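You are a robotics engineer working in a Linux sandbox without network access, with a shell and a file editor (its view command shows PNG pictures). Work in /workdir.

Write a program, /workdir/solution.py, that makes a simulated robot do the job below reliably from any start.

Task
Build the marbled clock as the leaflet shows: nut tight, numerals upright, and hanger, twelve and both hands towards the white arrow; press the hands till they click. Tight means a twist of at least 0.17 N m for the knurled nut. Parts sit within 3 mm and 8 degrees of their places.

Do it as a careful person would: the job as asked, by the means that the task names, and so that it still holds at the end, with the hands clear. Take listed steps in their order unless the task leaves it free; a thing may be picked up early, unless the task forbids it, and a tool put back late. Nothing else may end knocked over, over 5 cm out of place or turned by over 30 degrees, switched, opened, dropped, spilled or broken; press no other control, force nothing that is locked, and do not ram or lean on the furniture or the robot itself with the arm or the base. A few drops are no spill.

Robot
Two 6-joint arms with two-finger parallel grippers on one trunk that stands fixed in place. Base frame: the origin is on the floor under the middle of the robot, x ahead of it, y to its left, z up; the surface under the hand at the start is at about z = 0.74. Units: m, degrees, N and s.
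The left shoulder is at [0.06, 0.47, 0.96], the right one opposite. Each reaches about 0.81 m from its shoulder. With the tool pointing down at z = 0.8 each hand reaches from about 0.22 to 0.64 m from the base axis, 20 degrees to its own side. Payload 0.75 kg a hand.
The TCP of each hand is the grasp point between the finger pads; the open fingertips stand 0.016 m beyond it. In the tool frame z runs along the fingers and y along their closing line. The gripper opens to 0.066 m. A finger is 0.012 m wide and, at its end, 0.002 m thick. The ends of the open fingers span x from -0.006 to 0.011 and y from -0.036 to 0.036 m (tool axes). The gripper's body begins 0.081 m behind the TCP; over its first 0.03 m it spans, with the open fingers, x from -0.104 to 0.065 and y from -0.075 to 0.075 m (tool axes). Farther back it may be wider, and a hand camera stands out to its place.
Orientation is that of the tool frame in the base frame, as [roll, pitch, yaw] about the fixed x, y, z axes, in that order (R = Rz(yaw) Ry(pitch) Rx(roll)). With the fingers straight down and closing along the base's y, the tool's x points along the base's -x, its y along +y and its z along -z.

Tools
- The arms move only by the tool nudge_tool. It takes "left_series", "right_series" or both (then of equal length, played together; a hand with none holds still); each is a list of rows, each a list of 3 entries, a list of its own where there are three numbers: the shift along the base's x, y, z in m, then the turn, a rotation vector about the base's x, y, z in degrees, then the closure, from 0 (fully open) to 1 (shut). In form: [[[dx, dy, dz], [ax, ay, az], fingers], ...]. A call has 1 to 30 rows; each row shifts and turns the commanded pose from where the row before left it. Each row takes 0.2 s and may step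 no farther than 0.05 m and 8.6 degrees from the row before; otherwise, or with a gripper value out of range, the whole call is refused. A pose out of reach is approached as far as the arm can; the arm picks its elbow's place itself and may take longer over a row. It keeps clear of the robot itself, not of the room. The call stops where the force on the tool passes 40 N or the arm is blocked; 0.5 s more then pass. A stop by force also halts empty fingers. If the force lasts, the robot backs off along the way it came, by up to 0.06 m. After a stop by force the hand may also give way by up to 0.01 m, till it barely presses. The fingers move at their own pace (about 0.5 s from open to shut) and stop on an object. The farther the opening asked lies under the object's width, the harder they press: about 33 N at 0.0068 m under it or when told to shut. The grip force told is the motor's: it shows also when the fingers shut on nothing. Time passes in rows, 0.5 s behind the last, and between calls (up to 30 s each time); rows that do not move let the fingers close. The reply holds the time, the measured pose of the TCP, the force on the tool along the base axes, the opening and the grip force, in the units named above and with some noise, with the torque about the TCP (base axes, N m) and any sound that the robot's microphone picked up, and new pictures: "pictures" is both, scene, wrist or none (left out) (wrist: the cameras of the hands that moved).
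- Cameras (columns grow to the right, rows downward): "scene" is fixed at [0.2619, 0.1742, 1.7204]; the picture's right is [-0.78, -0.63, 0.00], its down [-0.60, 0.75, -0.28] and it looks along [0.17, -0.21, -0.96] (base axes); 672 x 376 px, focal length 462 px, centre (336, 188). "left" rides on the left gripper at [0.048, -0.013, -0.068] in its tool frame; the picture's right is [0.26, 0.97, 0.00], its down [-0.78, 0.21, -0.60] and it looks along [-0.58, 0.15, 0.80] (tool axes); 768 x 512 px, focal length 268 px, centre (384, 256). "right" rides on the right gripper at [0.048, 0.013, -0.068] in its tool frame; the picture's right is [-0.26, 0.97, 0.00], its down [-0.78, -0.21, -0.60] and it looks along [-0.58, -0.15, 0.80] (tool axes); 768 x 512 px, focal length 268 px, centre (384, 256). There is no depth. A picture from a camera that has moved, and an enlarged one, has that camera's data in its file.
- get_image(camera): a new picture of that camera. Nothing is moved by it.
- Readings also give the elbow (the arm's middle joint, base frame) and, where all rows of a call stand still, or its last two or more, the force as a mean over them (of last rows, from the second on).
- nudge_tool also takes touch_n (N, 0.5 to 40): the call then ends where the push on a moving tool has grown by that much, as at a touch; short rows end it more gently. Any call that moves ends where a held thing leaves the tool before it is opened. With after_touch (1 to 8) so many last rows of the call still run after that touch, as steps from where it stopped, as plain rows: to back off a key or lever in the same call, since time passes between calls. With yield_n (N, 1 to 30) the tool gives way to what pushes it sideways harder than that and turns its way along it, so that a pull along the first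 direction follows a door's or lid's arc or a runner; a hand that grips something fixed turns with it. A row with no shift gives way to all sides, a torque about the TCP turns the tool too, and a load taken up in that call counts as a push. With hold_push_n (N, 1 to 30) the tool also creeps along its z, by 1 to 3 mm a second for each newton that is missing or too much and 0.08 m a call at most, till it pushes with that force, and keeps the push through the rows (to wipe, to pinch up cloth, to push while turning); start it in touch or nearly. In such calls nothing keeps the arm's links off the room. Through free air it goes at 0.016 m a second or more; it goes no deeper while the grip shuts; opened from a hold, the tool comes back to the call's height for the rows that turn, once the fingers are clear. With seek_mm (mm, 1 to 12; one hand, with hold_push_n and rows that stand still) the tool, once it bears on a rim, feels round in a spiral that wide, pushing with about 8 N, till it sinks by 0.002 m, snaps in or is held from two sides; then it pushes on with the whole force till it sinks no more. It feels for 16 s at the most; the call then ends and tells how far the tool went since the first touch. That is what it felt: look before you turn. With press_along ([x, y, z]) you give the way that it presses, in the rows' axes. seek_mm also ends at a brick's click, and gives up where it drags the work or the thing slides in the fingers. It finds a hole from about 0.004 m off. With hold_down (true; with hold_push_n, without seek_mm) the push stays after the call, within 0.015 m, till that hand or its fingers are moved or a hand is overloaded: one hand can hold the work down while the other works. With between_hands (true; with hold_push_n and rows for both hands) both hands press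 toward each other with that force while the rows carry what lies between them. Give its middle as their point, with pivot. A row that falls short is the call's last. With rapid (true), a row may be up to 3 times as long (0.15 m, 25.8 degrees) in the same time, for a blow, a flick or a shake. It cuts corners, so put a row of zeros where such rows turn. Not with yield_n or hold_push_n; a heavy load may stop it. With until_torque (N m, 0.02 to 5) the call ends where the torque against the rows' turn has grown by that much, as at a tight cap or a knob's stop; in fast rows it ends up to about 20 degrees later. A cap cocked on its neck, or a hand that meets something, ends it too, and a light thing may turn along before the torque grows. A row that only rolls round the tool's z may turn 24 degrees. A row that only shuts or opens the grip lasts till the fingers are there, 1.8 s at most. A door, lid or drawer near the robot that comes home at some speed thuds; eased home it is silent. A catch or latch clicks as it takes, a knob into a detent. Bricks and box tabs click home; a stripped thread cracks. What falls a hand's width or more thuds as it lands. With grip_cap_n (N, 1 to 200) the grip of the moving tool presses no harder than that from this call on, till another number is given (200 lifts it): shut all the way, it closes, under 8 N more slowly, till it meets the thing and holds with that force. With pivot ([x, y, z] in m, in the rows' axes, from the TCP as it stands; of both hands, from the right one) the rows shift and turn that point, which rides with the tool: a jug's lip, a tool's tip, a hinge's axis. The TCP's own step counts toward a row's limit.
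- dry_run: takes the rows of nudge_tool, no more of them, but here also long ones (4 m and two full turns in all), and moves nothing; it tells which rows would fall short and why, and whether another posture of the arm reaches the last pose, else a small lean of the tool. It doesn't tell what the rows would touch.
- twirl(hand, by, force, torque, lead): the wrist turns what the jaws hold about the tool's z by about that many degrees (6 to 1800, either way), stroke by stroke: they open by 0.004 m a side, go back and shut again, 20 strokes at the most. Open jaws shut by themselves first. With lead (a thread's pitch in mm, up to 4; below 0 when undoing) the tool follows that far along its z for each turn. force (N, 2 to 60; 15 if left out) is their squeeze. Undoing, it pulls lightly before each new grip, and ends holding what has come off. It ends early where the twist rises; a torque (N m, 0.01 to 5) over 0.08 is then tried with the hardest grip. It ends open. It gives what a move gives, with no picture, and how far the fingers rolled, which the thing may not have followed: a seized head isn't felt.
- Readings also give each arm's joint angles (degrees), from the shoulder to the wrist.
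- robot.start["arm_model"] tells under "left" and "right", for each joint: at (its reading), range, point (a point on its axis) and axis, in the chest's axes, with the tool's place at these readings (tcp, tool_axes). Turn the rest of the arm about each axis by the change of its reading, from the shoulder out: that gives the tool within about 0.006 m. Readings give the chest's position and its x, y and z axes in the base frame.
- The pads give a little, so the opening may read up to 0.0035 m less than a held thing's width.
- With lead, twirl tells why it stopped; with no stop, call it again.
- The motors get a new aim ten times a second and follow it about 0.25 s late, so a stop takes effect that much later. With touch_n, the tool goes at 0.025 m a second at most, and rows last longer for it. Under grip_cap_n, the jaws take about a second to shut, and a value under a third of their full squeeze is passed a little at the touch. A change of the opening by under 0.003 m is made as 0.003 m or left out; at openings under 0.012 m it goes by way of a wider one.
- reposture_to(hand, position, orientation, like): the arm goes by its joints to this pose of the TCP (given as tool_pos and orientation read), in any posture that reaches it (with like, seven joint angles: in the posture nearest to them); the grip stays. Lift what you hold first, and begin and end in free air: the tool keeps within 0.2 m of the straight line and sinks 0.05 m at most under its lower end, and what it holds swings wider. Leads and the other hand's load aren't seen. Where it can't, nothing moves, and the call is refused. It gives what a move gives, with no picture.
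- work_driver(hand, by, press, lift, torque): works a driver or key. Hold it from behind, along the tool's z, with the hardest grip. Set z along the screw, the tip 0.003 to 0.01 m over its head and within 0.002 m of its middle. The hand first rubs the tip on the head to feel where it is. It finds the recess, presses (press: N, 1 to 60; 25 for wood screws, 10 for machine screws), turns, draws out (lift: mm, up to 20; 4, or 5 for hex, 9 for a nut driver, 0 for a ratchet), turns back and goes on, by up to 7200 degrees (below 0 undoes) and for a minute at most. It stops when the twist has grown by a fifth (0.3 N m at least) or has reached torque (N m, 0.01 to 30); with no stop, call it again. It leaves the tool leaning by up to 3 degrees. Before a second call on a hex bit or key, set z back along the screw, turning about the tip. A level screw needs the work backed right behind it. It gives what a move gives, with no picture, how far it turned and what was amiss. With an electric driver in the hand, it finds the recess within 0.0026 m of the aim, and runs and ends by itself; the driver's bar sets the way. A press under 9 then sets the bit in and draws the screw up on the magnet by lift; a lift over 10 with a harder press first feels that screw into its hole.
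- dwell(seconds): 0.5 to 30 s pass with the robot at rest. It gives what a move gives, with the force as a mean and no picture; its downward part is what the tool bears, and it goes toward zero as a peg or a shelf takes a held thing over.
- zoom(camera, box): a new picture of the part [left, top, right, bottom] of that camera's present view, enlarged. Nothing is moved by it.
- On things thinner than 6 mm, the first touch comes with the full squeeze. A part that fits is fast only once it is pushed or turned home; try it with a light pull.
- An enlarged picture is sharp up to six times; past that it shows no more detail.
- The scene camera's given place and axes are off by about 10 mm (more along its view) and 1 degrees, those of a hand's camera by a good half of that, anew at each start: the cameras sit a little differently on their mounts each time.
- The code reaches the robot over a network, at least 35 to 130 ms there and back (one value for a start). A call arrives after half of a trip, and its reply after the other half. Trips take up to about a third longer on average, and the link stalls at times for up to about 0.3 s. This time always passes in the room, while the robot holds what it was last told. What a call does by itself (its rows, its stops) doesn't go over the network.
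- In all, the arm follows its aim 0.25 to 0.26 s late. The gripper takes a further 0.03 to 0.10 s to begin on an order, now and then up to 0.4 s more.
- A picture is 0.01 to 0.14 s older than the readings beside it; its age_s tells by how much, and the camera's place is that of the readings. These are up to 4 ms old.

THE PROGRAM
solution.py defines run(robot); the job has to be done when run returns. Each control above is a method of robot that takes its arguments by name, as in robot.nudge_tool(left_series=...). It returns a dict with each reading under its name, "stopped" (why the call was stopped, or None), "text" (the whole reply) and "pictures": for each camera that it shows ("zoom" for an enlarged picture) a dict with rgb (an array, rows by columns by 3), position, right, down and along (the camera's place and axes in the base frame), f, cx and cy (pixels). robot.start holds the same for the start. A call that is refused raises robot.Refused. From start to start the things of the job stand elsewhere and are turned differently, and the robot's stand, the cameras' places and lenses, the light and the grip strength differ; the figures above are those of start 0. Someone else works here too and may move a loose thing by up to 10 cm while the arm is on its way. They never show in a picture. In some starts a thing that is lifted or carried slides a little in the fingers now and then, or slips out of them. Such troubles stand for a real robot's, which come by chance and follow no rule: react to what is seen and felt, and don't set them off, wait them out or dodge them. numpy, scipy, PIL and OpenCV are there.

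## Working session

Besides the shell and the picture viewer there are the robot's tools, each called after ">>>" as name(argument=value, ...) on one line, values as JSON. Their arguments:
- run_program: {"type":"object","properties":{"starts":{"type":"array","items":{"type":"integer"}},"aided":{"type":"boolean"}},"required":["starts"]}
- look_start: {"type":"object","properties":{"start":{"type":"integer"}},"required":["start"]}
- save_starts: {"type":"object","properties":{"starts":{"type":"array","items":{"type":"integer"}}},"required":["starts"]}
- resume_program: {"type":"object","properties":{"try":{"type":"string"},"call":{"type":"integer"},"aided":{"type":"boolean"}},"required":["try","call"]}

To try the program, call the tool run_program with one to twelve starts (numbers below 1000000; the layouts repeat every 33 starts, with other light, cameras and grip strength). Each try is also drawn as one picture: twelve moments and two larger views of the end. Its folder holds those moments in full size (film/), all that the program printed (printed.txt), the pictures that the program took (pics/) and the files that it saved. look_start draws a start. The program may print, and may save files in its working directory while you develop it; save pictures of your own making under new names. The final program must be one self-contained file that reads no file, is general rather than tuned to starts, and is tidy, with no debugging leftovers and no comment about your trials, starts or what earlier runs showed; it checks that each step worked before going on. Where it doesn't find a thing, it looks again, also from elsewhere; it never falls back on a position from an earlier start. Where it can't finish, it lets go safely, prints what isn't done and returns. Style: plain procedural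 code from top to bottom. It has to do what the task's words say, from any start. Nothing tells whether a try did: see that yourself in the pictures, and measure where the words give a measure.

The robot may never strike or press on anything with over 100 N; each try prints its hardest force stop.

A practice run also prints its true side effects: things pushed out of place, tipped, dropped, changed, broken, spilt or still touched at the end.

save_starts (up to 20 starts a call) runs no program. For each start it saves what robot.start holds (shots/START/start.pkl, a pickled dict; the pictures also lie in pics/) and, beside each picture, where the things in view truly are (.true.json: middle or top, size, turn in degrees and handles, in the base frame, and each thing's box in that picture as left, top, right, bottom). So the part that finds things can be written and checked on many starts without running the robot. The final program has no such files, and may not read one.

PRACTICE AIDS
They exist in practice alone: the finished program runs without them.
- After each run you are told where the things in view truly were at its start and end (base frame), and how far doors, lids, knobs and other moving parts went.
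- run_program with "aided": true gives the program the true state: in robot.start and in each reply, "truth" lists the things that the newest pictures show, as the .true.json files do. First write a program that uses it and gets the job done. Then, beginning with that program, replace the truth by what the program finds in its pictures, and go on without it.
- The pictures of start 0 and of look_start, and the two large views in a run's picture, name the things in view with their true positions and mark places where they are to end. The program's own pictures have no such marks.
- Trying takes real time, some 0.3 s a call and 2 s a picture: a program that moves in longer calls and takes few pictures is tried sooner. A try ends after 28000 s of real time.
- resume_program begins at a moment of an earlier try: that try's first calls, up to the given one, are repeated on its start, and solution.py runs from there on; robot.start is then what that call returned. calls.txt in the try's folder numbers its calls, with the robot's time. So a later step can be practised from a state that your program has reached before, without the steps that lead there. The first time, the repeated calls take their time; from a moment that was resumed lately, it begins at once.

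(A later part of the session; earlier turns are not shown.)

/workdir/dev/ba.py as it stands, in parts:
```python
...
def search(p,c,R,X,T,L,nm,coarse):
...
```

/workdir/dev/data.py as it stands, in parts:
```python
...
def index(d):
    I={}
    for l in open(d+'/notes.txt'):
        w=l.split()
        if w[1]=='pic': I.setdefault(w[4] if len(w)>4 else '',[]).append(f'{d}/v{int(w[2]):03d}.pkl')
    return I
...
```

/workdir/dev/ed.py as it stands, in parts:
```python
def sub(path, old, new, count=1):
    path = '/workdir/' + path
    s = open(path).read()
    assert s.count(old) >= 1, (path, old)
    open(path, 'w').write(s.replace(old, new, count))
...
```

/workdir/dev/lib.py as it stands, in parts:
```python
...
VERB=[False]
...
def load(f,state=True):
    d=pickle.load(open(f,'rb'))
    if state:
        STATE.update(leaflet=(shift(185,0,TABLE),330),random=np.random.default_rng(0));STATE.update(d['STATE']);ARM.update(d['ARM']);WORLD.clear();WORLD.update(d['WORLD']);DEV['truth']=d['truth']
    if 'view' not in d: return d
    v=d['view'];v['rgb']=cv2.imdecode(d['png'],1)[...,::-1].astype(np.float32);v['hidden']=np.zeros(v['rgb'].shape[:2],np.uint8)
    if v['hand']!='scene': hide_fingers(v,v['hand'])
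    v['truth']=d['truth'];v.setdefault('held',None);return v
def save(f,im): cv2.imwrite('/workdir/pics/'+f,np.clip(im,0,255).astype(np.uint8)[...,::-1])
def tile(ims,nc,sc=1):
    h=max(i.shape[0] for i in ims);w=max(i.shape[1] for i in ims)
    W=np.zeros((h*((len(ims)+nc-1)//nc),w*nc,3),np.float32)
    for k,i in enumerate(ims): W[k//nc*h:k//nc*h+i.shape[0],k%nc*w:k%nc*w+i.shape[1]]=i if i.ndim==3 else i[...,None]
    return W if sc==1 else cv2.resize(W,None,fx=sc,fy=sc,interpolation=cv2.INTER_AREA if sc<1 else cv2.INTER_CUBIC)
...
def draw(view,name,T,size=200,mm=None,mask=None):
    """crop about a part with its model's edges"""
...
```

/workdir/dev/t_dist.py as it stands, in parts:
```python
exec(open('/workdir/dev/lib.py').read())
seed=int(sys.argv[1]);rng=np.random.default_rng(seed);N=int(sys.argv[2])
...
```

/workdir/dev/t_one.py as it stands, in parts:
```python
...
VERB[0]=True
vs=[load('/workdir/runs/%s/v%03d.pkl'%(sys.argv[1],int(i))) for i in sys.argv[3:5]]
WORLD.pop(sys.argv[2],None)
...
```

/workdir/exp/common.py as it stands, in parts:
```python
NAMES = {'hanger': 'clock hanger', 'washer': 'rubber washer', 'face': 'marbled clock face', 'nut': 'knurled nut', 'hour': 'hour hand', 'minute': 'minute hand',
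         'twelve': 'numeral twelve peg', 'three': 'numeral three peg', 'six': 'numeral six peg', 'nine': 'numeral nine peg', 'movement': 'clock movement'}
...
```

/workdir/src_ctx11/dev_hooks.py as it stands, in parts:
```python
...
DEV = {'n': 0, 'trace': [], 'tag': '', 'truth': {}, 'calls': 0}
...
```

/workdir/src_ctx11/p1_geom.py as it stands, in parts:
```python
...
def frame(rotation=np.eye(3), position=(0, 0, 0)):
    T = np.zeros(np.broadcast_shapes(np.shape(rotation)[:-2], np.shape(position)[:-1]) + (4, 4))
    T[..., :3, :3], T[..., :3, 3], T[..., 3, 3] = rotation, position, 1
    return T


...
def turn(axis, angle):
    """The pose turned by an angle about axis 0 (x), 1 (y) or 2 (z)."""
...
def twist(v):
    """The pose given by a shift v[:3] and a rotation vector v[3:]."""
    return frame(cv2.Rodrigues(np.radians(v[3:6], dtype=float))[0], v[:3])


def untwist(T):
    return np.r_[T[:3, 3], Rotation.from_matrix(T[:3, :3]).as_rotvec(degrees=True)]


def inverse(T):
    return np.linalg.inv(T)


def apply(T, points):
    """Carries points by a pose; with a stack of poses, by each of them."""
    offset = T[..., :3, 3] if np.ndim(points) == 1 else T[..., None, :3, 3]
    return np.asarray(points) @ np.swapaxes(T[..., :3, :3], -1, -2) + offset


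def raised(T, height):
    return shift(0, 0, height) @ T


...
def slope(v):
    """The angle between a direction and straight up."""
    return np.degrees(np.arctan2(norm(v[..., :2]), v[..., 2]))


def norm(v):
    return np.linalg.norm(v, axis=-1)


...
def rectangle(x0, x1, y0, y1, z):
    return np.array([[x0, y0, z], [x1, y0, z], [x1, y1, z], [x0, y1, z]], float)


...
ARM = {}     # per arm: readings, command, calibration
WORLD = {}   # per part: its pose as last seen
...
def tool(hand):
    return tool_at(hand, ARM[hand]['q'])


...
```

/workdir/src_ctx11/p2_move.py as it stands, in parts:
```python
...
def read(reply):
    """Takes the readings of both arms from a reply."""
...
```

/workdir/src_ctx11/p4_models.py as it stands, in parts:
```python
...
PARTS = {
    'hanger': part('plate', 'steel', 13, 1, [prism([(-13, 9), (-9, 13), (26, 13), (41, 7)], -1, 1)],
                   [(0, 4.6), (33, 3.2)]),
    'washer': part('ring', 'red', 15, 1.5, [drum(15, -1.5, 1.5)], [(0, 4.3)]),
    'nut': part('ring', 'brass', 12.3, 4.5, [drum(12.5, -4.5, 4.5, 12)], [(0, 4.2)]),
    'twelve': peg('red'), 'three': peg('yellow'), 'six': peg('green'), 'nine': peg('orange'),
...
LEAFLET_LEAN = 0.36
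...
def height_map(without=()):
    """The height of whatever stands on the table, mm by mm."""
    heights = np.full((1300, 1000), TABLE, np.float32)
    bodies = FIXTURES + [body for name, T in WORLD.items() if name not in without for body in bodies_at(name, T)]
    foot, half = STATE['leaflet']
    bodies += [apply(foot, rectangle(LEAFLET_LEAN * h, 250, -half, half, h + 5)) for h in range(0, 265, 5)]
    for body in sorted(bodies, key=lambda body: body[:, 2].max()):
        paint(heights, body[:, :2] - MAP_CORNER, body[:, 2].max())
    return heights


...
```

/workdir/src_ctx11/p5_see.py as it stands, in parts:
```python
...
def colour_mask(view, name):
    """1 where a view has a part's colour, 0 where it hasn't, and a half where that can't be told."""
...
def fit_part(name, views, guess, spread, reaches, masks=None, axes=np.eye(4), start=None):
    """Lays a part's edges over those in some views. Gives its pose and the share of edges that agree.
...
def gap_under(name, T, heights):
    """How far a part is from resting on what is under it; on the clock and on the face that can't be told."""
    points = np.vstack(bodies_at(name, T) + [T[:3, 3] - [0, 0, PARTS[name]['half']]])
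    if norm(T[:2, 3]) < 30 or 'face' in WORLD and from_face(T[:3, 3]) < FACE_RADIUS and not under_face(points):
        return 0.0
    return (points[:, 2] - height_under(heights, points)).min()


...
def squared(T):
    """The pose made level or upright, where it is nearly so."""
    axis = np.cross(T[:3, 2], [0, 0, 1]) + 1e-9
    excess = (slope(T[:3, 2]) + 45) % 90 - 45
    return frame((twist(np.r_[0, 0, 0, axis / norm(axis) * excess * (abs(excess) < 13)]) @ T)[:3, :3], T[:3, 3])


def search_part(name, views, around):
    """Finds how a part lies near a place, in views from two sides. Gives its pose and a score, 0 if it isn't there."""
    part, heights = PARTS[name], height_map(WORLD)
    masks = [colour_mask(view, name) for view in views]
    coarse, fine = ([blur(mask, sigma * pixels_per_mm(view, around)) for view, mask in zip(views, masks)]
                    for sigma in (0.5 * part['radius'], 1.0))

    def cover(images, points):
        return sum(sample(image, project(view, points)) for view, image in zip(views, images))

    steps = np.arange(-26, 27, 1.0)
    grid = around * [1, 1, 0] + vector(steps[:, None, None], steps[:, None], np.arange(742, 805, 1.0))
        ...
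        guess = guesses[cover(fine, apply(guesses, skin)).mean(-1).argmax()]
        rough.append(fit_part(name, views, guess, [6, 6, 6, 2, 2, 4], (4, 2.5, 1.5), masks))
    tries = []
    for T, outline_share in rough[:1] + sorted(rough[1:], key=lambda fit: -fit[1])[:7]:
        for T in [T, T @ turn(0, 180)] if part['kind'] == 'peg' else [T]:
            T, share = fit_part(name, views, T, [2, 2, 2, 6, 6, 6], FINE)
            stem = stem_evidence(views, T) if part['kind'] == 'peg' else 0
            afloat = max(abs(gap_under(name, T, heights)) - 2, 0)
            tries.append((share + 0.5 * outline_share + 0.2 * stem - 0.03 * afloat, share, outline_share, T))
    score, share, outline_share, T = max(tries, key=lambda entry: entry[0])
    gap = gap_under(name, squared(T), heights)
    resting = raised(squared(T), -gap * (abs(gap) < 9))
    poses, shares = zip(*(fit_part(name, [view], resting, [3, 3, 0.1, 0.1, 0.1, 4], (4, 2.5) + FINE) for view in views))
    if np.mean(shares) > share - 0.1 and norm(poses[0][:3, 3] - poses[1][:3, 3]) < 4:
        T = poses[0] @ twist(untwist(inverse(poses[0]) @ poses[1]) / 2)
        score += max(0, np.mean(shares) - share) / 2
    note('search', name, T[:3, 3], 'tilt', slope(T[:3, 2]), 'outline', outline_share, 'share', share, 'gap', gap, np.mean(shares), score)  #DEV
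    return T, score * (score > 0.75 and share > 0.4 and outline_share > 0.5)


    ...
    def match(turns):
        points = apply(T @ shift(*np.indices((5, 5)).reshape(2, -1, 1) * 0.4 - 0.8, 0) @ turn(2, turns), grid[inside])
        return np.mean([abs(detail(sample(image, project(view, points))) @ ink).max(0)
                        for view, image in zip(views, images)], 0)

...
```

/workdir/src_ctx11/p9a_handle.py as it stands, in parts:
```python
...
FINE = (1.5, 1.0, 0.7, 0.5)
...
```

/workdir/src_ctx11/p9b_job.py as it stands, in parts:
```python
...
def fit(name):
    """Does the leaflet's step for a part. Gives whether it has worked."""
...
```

View /workdir/pics/a.png

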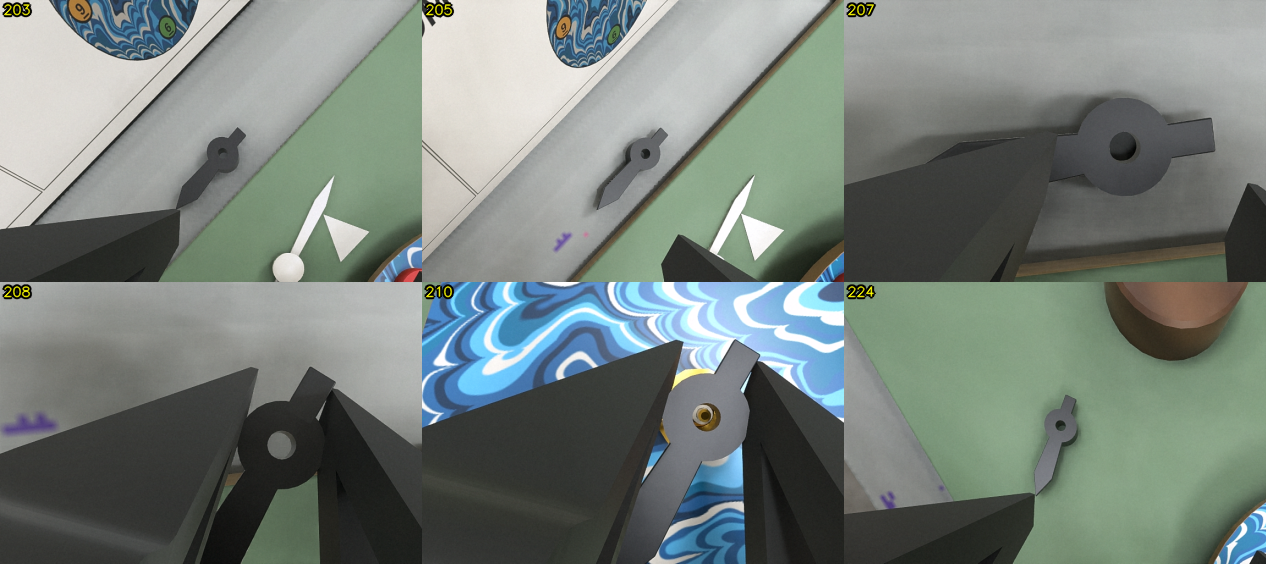

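```bash
cd /workdir && cat > dev/t_ptr_list.py <<'EOF'
import glob,re,pickle,os
out=[]
for d in sorted(glob.glob('/workdir/runs/0[3-9]*_start*')):
    f=d+'/notes.txt'
    if not os.path.exists(f): continue
    pics=[]
    for l in open(f):
        m=re.match(r'\s*[\d.]+ pic (\d+) \w+ (\w*)',l)
        if m: pics.append((int(m[1]),m[2]))
        m=re.match(r'\s*[\d.]+ search (hour|minute) \[(.*?)\] tilt ([\d.]+) outline ([\d.]+) share ([\d.]+) gap ([-\d.]+) ([\d.]+) ([-\d.]+)',l)
        if m and len(pics)>3 and pics[-1][1].startswith('inspect') and os.path.exists(d+'/v%03d.pkl'%pics[-1][0]):
            out.append((d,m[1],pics[-3][0],pics[-1][0],[float(x) for x in m[2].split()],float(m[3]),float(m[8])))
pickle.dump(out,open('/tmp/ptr.pkl','wb'))
print(len(out))
import collections
print(collections.Counter((o[1],round(o[5]/45)*45,o[6]>.75) for o in out))
EOF
python3 dev/t_ptr_list.py; cat > /tmp/t1.py <<'EOF'
exec(open('/workdir/dev/lib.py').read())
import inspect as I
src=open('/workdir/src/p5_see.py').read()
src=src.replace("            tries.append((share +","            print(slope(T[:3,2]).round(),T[:3,3],'share %.2f outl %.2f afloat %.1f'%(share,outline_share,afloat))\n            tries.append((share +")
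exec(src)
VERB[0]=True
ims=[]
for run,name,a,b,p in (('050_start286','hour',203,205,(180,15,747)),('050_start239','minute',185,187,(190,-155,747))):
    vs=[load('/workdir/runs/%s/v%03d.pkl'%(run,i)) for i in (a,b)]
    WORLD.pop(name,None)
    T,s=search_part(name,vs,np.array(p,float));print(DEV['truth'][NAMES[name]] if 'NAMES' in globals() else [t for k,t in DEV['truth'].items() if k.startswith(name)])
    ims+=[draw(v,name,T,300,mask=colour_mask(v,name)) for v in vs]
save('a.png',tile(ims,4))
EOF
python3 /tmp/t1.py
```

```text
602
Counter({('minute', 0, True): 183, ('hour', 0, True): 166, ('hour', 180, True): 42, ('minute', 0, False): 36, ('hour', 90, True): 32, ('minute', 180, True): 26, ('minute', 90, False): 23, ('minute', 45, False): 22, ('minute', 90, True): 17, ('minute', 180, False): 14, ('minute', 135, False): 13, ('hour', 90, False): 6, ('hour', 45, False): 5, ('hour', 135, False): 5, ('hour', 0, False): 4, ('hour', 180, False): 3, ('minute', 135, True): 3, ('hour', 45, True): 1, ('minute', 45, True): 1})
0.0 [180.13  15.32 745.2 ] share 0.54 outl 0.53 afloat 0.0
177.0 [181.27  14.67 740.8 ] share 0.45 outl 0.62 afloat 1.7
30.0 [180.07  15.38 745.43] share 0.41 outl 0.57 afloat 0.6
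145.0 [183.67  14.41 738.82] share 0.32 outl 0.43 afloat 7.3
88.0 [180.8   14.45 740.87] share 0.36 outl 0.37 afloat 5.8
137.0 [179.74  14.79 743.48] share 0.27 outl 0.35 afloat 3.2
92.0 [185.23  12.95 732.5 ] share 0.35 outl 0.35 afloat 17.1
38.0 [181.41  15.8  744.17] share 0.22 outl 0.33 afloat 2.2
search hour [180.19  15.   744.01] tilt 0.0 outline 0.53 share 0.54 gap 1.2 0.57 0.82
[{'name': 'hour hand', 'centre': [0.58, 0.077, 0.744], 'size': [0.017, 0.056, 0.008], 'yaw': -177.0, 'tilt': 180, 'foot_top_z': [0.74, 0.748]}]
3.0 [ 194.7  -159.88  756.27] share 0.55 outl 0.80 afloat 2.6
180.0 [ 194.43 -159.66  746.26] share 0.81 outl 0.84 afloat 12.2
153.0 [ 196.46 -159.48  747.42] share 0.50 outl 0.71 afloat 13.7
30.0 [ 192.03 -159.91  754.84] share 0.45 outl 0.68 afloat 1.1
160.0 [ 193.1  -160.41  747.21] share 0.55 outl 0.63 afloat 3.6
31.0 [ 196.78 -159.04  755.21] share 0.39 outl 0.63 afloat 7.4
99.0 [ 196.11 -158.72  755.65] share 0.18 outl 0.33 afloat 4.0
80.0 [ 192.35 -161.89  750.17] share 0.22 outl 0.28 afloat 0.0
search minute [ 194.7  -159.88  756.27] tilt 2.67 outline 0.8 share 0.55 gap -4.23 0.41 0.88
[{'name': 'minute hand', 'centre': [0.602, -0.03, 0.745], 'size': [0.017, 0.074, 0.011], 'yaw': 19.0, 'tilt': 180, 'foot_top_z': [0.74, 0.751]}]
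```

View /workdir/pics/a.png

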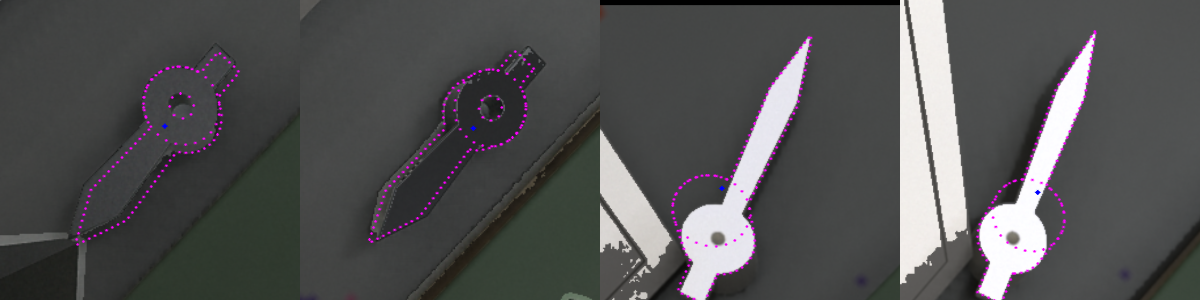

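```bash
cd /workdir && cat > /tmp/e1.py <<'EOF'
import sys; sys.path.insert(0,'dev')
from ed import *
sub('src/p4_models.py', """    bodies += [apply(foot, rectangle(LEAFLET_LEAN * h, 250, -half, half, h + 5)) for h in range(0, 265, 5)]
""", """    if 'leaflet' not in without:
        bodies += [apply(foot, rectangle(LEAFLET_LEAN * h, 250, -half, half, h + 5)) for h in range(0, 265, 5)]
""")
sub('src/p5_see.py', """def search_part(name, views, around):
    \"\"\"Finds how a part lies near a place, in views from two sides. Gives its pose and a score, 0 if it isn't there.\"\"\"
    part, heights = PARTS[name], height_map(WORLD)
""", """def at_rest(name, views, heights, T, share):
    \"\"\"Refits a part as lying square on what is under it, view by view. Gives its pose and the gain in its share.\"\"\"
    gap = gap_under(name, squared(T), heights)
    resting = raised(squared(T), -gap * (abs(gap) < 9))
    poses, shares = zip(*(fit_part(name, [view], resting, [3, 3, 0.1, 0.1, 0.1, 4], (4, 2.5) + FINE) for view in views))
    if np.mean(shares) > share - 0.1 and norm(poses[0][:3, 3] - poses[1][:3, 3]) < 4:
        return poses[0] @ twist(untwist(inverse(poses[0]) @ poses[1]) / 2), max(0, np.mean(shares) - share)
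    return T, 0.0


def search_part(name, views, around):
    \"\"\"Finds how a part lies near a place, in views from two sides. Gives its pose and a score, 0 if it isn't there.\"\"\"
    part, heights = PARTS[name], height_map([*WORLD, 'leaflet'])
""")
s=open('src/p5_see.py').read()
a=s.index("    score, share, outline_share, T = max(tries, key=lambda entry: entry[0])\n")
b=s.index("    return T, score * (score > 0.75")
s=s[:a]+"""    finals = []
    for score, share, outline_share, T in sorted(tries, key=lambda entry: -entry[0])[:3 if part['kind'] == 'pointer' else 1]:
        T, gain = at_rest(name, views, heights, T, share)
        finals.append((score + gain / 2, share, outline_share, T))
    score, share, outline_share, T = max(finals, key=lambda entry: entry[0])
    note('search', name, T[:3, 3], 'tilt', slope(T[:3, 2]), 'outline', outline_share, 'share', share, 'gap', 0.0, 0.0, score)  #DEV
"""+s[b:]
open('src/p5_see.py','w').write(s)
EOF
python3 /tmp/e1.py; python3 /tmp/t1.py
cat > dev/t_ptr.py <<'EOF'
exec(open('/workdir/dev/lib.py').read())
from multiprocessing import Pool
L=pickle.load(open('/tmp/ptr.pkl','rb'))
rng=np.random.default_rng(0)
L=[o for o in L if int(o[0].split('/')[-1][:3])>=38 and (o[5]>10 or o[6]<1.05 or rng.random()<.15)]
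R=[]
def note(*a): R.append(a)
def one(o):
    d,name,a,b,p,tilt,sc=o
    try:
        vs=[load('%s/v%03d.pkl'%(d,i)) for i in (a,b)]
    except Exception as e: return None
    WORLD.pop(name,None);t=time.process_time()
    tr=DEV['truth'].get(name+' hand')
    T,s=search_part(name,vs,np.array([p[0],p[1],750.]))
    return (d.split('/')[-1],name,a,b,np.round(p),tr and tr['tilt'],tilt,sc,round(slope(T[:3,2])),round(R[-1][-1],2),s>0,T,time.process_time()-t)
if __name__=='__main__':
    print(len(L))
    with Pool(2) as P: out=[o for o in P.map(one,L) if o]
    pickle.dump(out,open(sys.argv[1],'wb'))
    print('time',np.mean([o[-1] for o in out]))
    for o in out:
        old=o[7]>.75 and o[5] is not None and abs(o[5]-o[6])>30; new=o[10] and o[5] is not None and abs(o[5]-o[8])>30
        if old or new or (o[7]>.75)!=o[10]: print(*o[:11],'OLDBAD'*old,'NEWBAD'*new)
EOF
OMP_NUM_THREADS=1 timeout 560 python3 dev/t_ptr.py /tmp/ptr1.pkl
```

```text
0.0 [180.13  15.32 745.2 ] share 0.54 outl 0.53 afloat 0.0
177.0 [181.27  14.67 740.8 ] share 0.45 outl 0.62 afloat 1.7
30.0 [180.07  15.38 745.43] share 0.41 outl 0.57 afloat 0.6
145.0 [183.67  14.41 738.82] share 0.32 outl 0.43 afloat 7.3
88.0 [180.8   14.45 740.87] share 0.36 outl 0.37 afloat 5.8
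137.0 [179.74  14.79 743.48] share 0.27 outl 0.35 afloat 3.2
92.0 [185.23  12.95 732.5 ] share 0.35 outl 0.35 afloat 17.1
38.0 [181.41  15.8  744.17] share 0.22 outl 0.33 afloat 2.2
search hour [180.17  15.01 744.  ] tilt 180.0 outline 0.62 share 0.45 gap 0.0 0.0 0.89
[{'name': 'hour hand', 'centre': [0.58, 0.077, 0.744], 'size': [0.017, 0.056, 0.008], 'yaw': -177.0, 'tilt': 180, 'foot_top_z': [0.74, 0.748]}]
3.0 [ 194.7  -159.88  756.27] share 0.55 outl 0.80 afloat 7.2
180.0 [ 194.43 -159.66  746.26] share 0.81 outl 0.84 afloat 0.0
153.0 [ 196.46 -159.48  747.42] share 0.50 outl 0.71 afloat 0.0
30.0 [ 192.03 -159.91  754.84] share 0.45 outl 0.68 afloat 3.8
160.0 [ 193.1  -160.41  747.21] share 0.55 outl 0.63 afloat 0.0
31.0 [ 196.78 -159.04  755.21] share 0.39 outl 0.63 afloat 4.1
99.0 [ 196.11 -158.72  755.65] share 0.18 outl 0.33 afloat 4.4
80.0 [ 192.35 -161.89  750.17] share 0.22 outl 0.28 afloat 0.0
search minute [ 194.62 -160.08  745.5 ] tilt 179.99 outline 0.84 share 0.81 gap 0.0 0.0 1.22
[{'name': 'minute hand', 'centre': [0.602, -0.03, 0.745], 'size': [0.017, 0.074, 0.011], 'yaw': 19.0, 'tilt': 180, 'foot_top_z': [0.74, 0.751]}]
279
time 0.5877259149713261
041_start2 minute 197 199 [-120.  -94.  758.] 0 0.0 0.31 0 1.2 True  
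041_start22 hour 218 220 [-119. -224.  775.] 0 40.19 -0.13 0 1.24 True  
041_start4 minute 245 247 [-118. -240.  758.] 0 0.0 0.31 0 1.13 True  
041_start6 hour 182 184 [-110. -107.  760.] 0 90.0 0.29 0 1.19 True  
041_start6 hour 194 196 [ -97. -118.  802.] 0 90.0 -1.05 180 1.03 True  NEWBAD
042_start2 minute 238 240 [-120.  -94.  758.] 0 0.0 0.32 0 1.2 True  
044_start23 minute 184 186 [ 22.  28. 747.] 170 44.86 -0.57 170 1.22 True  
044_start23 minute 211 213 [-120. -236.  758.] 0 0.0 0.29 0 1.14 True  
045_start100 minute 245 247 [ -77. -196.  758.] 0 0.0 0.3 0 1.2 True  
045_start105 hour 271 273 [-151. -250.  776.] 0 180.0 -0.12 0 0.97 True  
045_start106 minute 197 199 [-120.  -95.  758.] 0 0.0 0.32 0 1.11 True  
048_start17 minute 96 98 [-71. -16. 762.] 0 129.98 0.82 125 0.83 True OLDBAD NEWBAD
048_start17 minute 126 128 [-71. -17. 762.] 0 125.04 1.01 125 1.0 True OLDBAD NEWBAD
048_start17 minute 136 138 [-71. -16. 762.] 0 123.72 0.98 123 0.96 True OLDBAD NEWBAD
049_start200 minute 195 197 [ -78. -194.  758.] 0 0.0 0.33 0 1.22 True  
049_start204 hour 183 185 [ 82. -15. 791.] 0 90.0 -0.5 0 1.09 True  
049_start205 minute 217 219 [ -79. -195.  758.] 0 0.0 0.36 0 1.15 True  
050_start233 minute 190 192 [ -77. -194.  758.] 0 0.0 0.32 0 1.21 True  
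050_start237 hour 168 170 [ -94. -152.  760.] 0 90.0 0.38 0 1.33 True  
050_start238 minute 181 183 [ 214. -202.  755.] 180 0.0 0.68 180 1.15 True  
050_start238 minute 203 205 [-109. -193.  758.] 0 0.0 0.33 0 1.21 True  
050_start239 minute 185 187 [ 195. -160.  756.] 180 2.64 0.88 180 1.22 True OLDBAD 
050_start239 minute 205 207 [ 193. -162.  750.] 180 39.29 0.81 180 1.13 True OLDBAD 
050_start286 hour 203 205 [180.  15. 744.] 180 0.0 0.81 180 0.89 True OLDBAD 
```

```bash
cd /workdir && cat > /tmp/t2.py <<'EOF'
exec(open('/workdir/dev/lib.py').read())
out=pickle.load(open('/tmp/ptr1.pkl','rb'))
ims=[]
for o in out:
    if (o[0],o[2]) in (('041_start6',194),('048_start17',96),('048_start17',126)):
        vs=[load('/workdir/runs/%s/v%03d.pkl'%(o[0],i)) for i in o[2:4]]
        print(o[:11],untwist(o[11]),DEV['truth'].get(o[1]+' hand'))
        ims+=[draw(v,o[1],o[11],300,mm=110) for v in vs]
save('a.png',tile(ims,4))
EOF
python3 /tmp/t2.py; grep -n "minute" runs/048_start17/notes.txt | grep -v " pic " | cut -c1-170 | head -20
```

```text
('041_start6', 'hour', 194, 196, array([ -97., -118.,  802.]), 0, 90.0, -1.05, 180, np.float64(1.03), np.True_) [ -63.79 -123.89  756.   -176.56   35.04    0.  ] {'name': 'hour hand', 'centre': [0.398, -0.078, 0.756], 'size': [0.017, 0.056, 0.008], 'yaw': -110.0, 'tilt': 0, 'foot_top_z': [0.752, 0.76]}
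('048_start17', 'minute', 96, 98, array([-71., -16., 762.]), 0, 129.98, 0.82, 125, np.float64(0.83), np.True_) [-71.33 -16.41 762.11 -57.11 123.68 -56.41] {'name': 'minute hand', 'centre': [0.364, 0.016, 0.757], 'size': [0.017, 0.074, 0.011], 'yaw': 143.0, 'tilt': 0, 'foot_top_z': [0.752, 0.763]}
('048_start17', 'minute', 126, 128, array([-71., -17., 762.]), 0, 125.04, 1.01, 125, np.float64(1.0), np.True_) [-71.26 -16.67 762.11 -57.06 123.53 -55.89] {'name': 'minute hand', 'centre': [0.364, 0.016, 0.757], 'size': [0.017, 0.074, 0.011], 'yaw': 143.0, 'tilt': 0, 'foot_top_z': [0.752, 0.763]}
95: 174.7 try minute [-72.98 -16.41 757.  ] 0.23
102: 182.6 search minute [-72.99 -17.11 757.48] tilt 0.01 outline 0.99 share 0.71 gap 0.08 0.75 1.23
197: 315.6 ODD minute [-72.99 -17.11 757.48] 74.97
202: 322.4 try minute [-77.9  -22.93 757.  ] 0.65
209: 327.4 search minute [-73.18 -17.03 757.49] tilt 0.02 outline 0.82 share 0.72 gap 0.25 0.72 1.13
210: 327.4 plan minute right total inf lean -4.98 G [  4.45   0.   -11.77] [ 0. -1. -0.]
211: 327.4 plan minute right total inf lean -4.98 G [  4.45   0.   -11.77] [ 0. -1. -0.]
212: 327.4 plan minute right total inf lean 45.0 G [14.44 -9.43  7.58] [ 0.55  0.84 -0.  ]
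213: 327.4 plan drag minute right inf 37.24 [20.  0.  0.] 0 0.0 -45
220: 334.1 search minute [-72.98 -16.77 757.49] tilt 0.02 outline 0.93 share 0.64 gap 3.05 0.67 1.12
221: 334.1 plan minute right total inf lean -4.98 G [  4.45   0.   -11.77] [ 0. -1. -0.]
222: 334.1 plan minute right total inf lean -4.98 G [  4.45   0.   -11.77] [ 0. -1. -0.]
223: 334.1 plan minute right total inf lean 45.0 G [14.45 -9.42  7.58] [ 0.55  0.84 -0.  ]
224: 334.1 plan drag minute right inf 37.68 [20.  0.  0.] 0 0.0 -45
231: 340.9 search minute [-84.72 -21.89 792.92] tilt 43.77 outline 0.21 share 0.16 gap 16.79 0.15 -0.18
236: 345.7 try minute [-95.69 -45.03 757.  ] 1.16
243: 350.7 search minute [-71.3  -16.26 762.04] tilt 129.98 outline 0.85 share 0.48 gap -4.82 0.49 0.82
244: 350.7 plan minute right total inf lean 12.48 G [  4.45   0.   -11.77] [ 0. -1. -0.]
245: 350.7 plan drag minute right inf 39.06 [20.  0.  0.] 0 0.0 -45
252: 357.5 search minute [-88.09 -17.81 798.94] tilt 90.0 outline 0.18 share 0.14 gap 23.99 0.13 -0.43
```

View /workdir/pics/a.png

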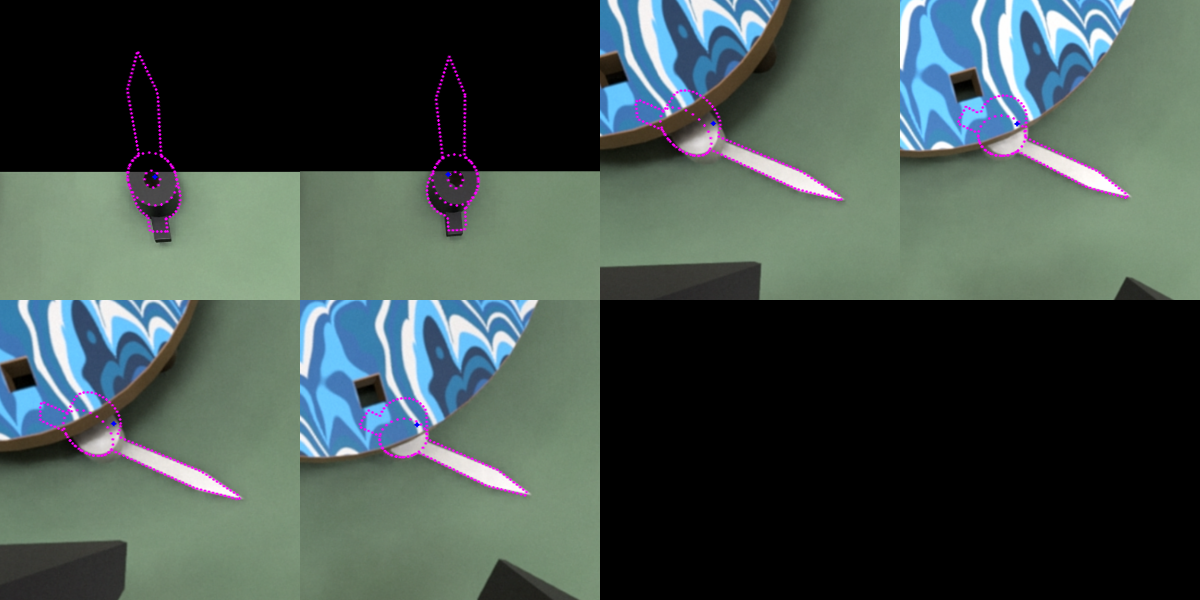

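```bash
cd /workdir && cat > dev/t_held.py <<'EOF'
exec(open('/workdir/dev/lib.py').read())
from multiprocessing import Pool
L=[]
for d in sorted(glob.glob('/workdir/runs/04[4-9]_start*')+glob.glob('/workdir/runs/05*_start*')):
    if not os.path.exists(d+'/notes.txt'): continue
    last=None
    for l in open(d+'/notes.txt'):
        m=re.match(r'\s*[\d.]+ pic (\d+) \w+ (\w*)',l)
        if m: last=int(m[1])
        m=re.match(r'\s*[\d.]+ held (hour|minute) ',l)
        if m: L.append((d,m[1],last))
def one(o):
    d,name,i=o
    view=load('%s/v%03d.pkl'%(d,i));hand=view['hand'];arm=ARM[hand];views=[view]
    guess, closing = tool(hand) @ arm['grip'], tool(hand)[:3, 1]
    across = np.cross(closing, guess[:3, 2]) / norm(np.cross(closing, guess[:3, 2]))
    axes, spread = frame(np.c_[across, closing, np.cross(across, closing)]), [2.5, 0.5, 2.5, 1.5, 8, 10]
    r=[]
    for g in (guess,guess@turn(0,180)):
        rough, o_ = fit_part(name, views, g, spread, (5, 4, 2.5, 1.5), [colour_mask(views[0], name)], axes)
        T, share = max((fit_part(name, views, g, spread, FINE, None, axes, start) for start in (rough, g)),key=lambda fit: fit[1])
        r+=[share,o_]
    return (d.split('/')[-1],name,i,round(slope(guess[:3,2])),*np.round(r,2))
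if __name__=='__main__':
    print(len(L))
    with Pool(2) as P: out=P.map(one,L)
    pickle.dump(out,open('/tmp/held.pkl','wb'))
    D=np.array([o[4]+.5*o[5]-o[6]-.5*o[7] for o in out]);print(np.percentile(D,[0,1,2,5,10,25,50]))
    for o,x in zip(out,D):
        if x<0.08: print(*o,round(x,2))
EOF
OMP_NUM_THREADS=1 timeout 560 python3 dev/t_held.py
```

```text
454
[-0.05 -0.01  0.03  0.08  0.12  0.19  0.26]
044_start15 minute 188 1 0.93 0.83 0.89 0.81 0.05
044_start18 minute 187 0 0.8 0.9 0.78 0.82 0.06
044_start18 minute 188 1 0.87 0.81 0.83 0.82 0.03
046_start114 minute 181 0 0.97 0.99 0.94 0.93 0.06
046_start114 minute 183 0 0.9 0.72 0.89 0.69 0.03
046_start114 minute 184 0 0.9 0.76 0.84 0.74 0.07
046_start115 hour 221 0 0.51 0.77 0.53 0.6 0.06
049_start204 minute 213 1 0.85 0.77 0.81 0.76 0.04
049_start207 minute 208 0 0.89 0.76 0.82 0.81 0.05
049_start220 hour 228 180 0.81 0.9 0.74 0.89 0.08
050_start236 minute 191 0 0.73 0.72 0.71 0.69 0.03
050_start236 minute 192 1 0.86 0.74 0.84 0.71 0.04
050_start240 minute 207 0 0.8 0.78 0.81 0.72 0.02
050_start240 minute 208 2 0.86 0.8 0.82 0.81 0.04
050_start286 hour 208 2 0.65 0.56 0.68 0.55 -0.03
050_start286 hour 210 0 0.59 0.55 0.64 0.55 -0.05
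050_start286 hour 211 1 0.64 0.55 0.66 0.55 -0.02
050_start286 hour 214 1 0.64 0.47 0.64 0.55 -0.04
050_start286 hour 215 0 0.59 0.52 0.58 0.53 0.01
050_start286 hour 218 1 0.69 0.52 0.68 0.53 0.0
050_start286 hour 219 0 0.64 0.5 0.65 0.53 -0.03
050_start286 hour 222 0 0.6 0.48 0.6 0.48 0.0
```

```bash
cd /workdir && cat > /tmp/slips.py <<'EOF'
import glob,re,os,collections
C=collections.Counter();P=collections.Counter()
for d in sorted(glob.glob('/workdir/runs/04[0-9]_start*')+glob.glob('/workdir/runs/05*_start*')):
    if not os.path.exists(d+'/notes.txt'): continue
    cur=None;ev=[]
    for l in open(d+'/notes.txt'):
        m=re.match(r'\s*([\d.]+) picked (\w+) .*opening ([\d.]+)',l)
        if m: cur=m[2];t0=float(m[1]);P[cur]+=float(m[3])>4.5;op=m[3]
        if 'left the tool' in l and 'REPLY' in l:
            t=float(l.split()[0]);ev.append((cur,round(t-t0,1),op,re.search(r'row \d+',l) and re.search(r'row \d+',l)[0]));C[cur]+=1
    if ev: print(d.split('/')[-1],ev)
print(C,P)
EOF
python3 /tmp/slips.py
```

```text
041_start5 [('nut', 5.4, '22.4', 'row 6')]
042_start22 [('face', 3.2, '12.8', 'row 4')]
043_start0 [('hanger', 7.0, '24.8', 'row 13')]
043_start21 [('nut', 458.5, '22.5', 'row 1'), ('nut', 476.7, '22.5', 'row 2'), ('nut', 500.3, '22.5', 'row 2'), ('nut', 588.0, '22.5', 'row 1'), ('nut', 620.4, '22.5', 'row 2'), ('nut', 642.8, '22.5', 'row 2'), ('nut', 669.5, '22.5', 'row 1'), ('nut', 695.3, '22.5', 'row 2')]
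044_start26 [('hanger', 1.4, '24.6', 'row 3')]
046_start107 [('face', 3.2, '12.9', 'row 4')]
049_start204 [('hour', 6.2, '7.5', 'row 11')]
049_start212 [('face', 6.6, '12.9', 'row 12')]
049_start220 [('hour', 5.4, '14.4', 'row 6'), ('hour', 9.7, '14.4', 'row 27')]
050_start240 [('face', 3.6, '13.1', 'row 5')]
050_start286 [('face', 6.6, '12.8', 'row 12'), ('face', 4.7, '13.0', 'row 5')]
Counter({'nut': 9, 'face': 6, 'hour': 3, 'hanger': 2}) Counter({'three': 161, 'minute': 147, 'hour': 142, 'nut': 141, 'twelve': 128, 'six': 128, 'nine': 128, 'face': 104, 'hanger': 97, 'washer': 89})
```

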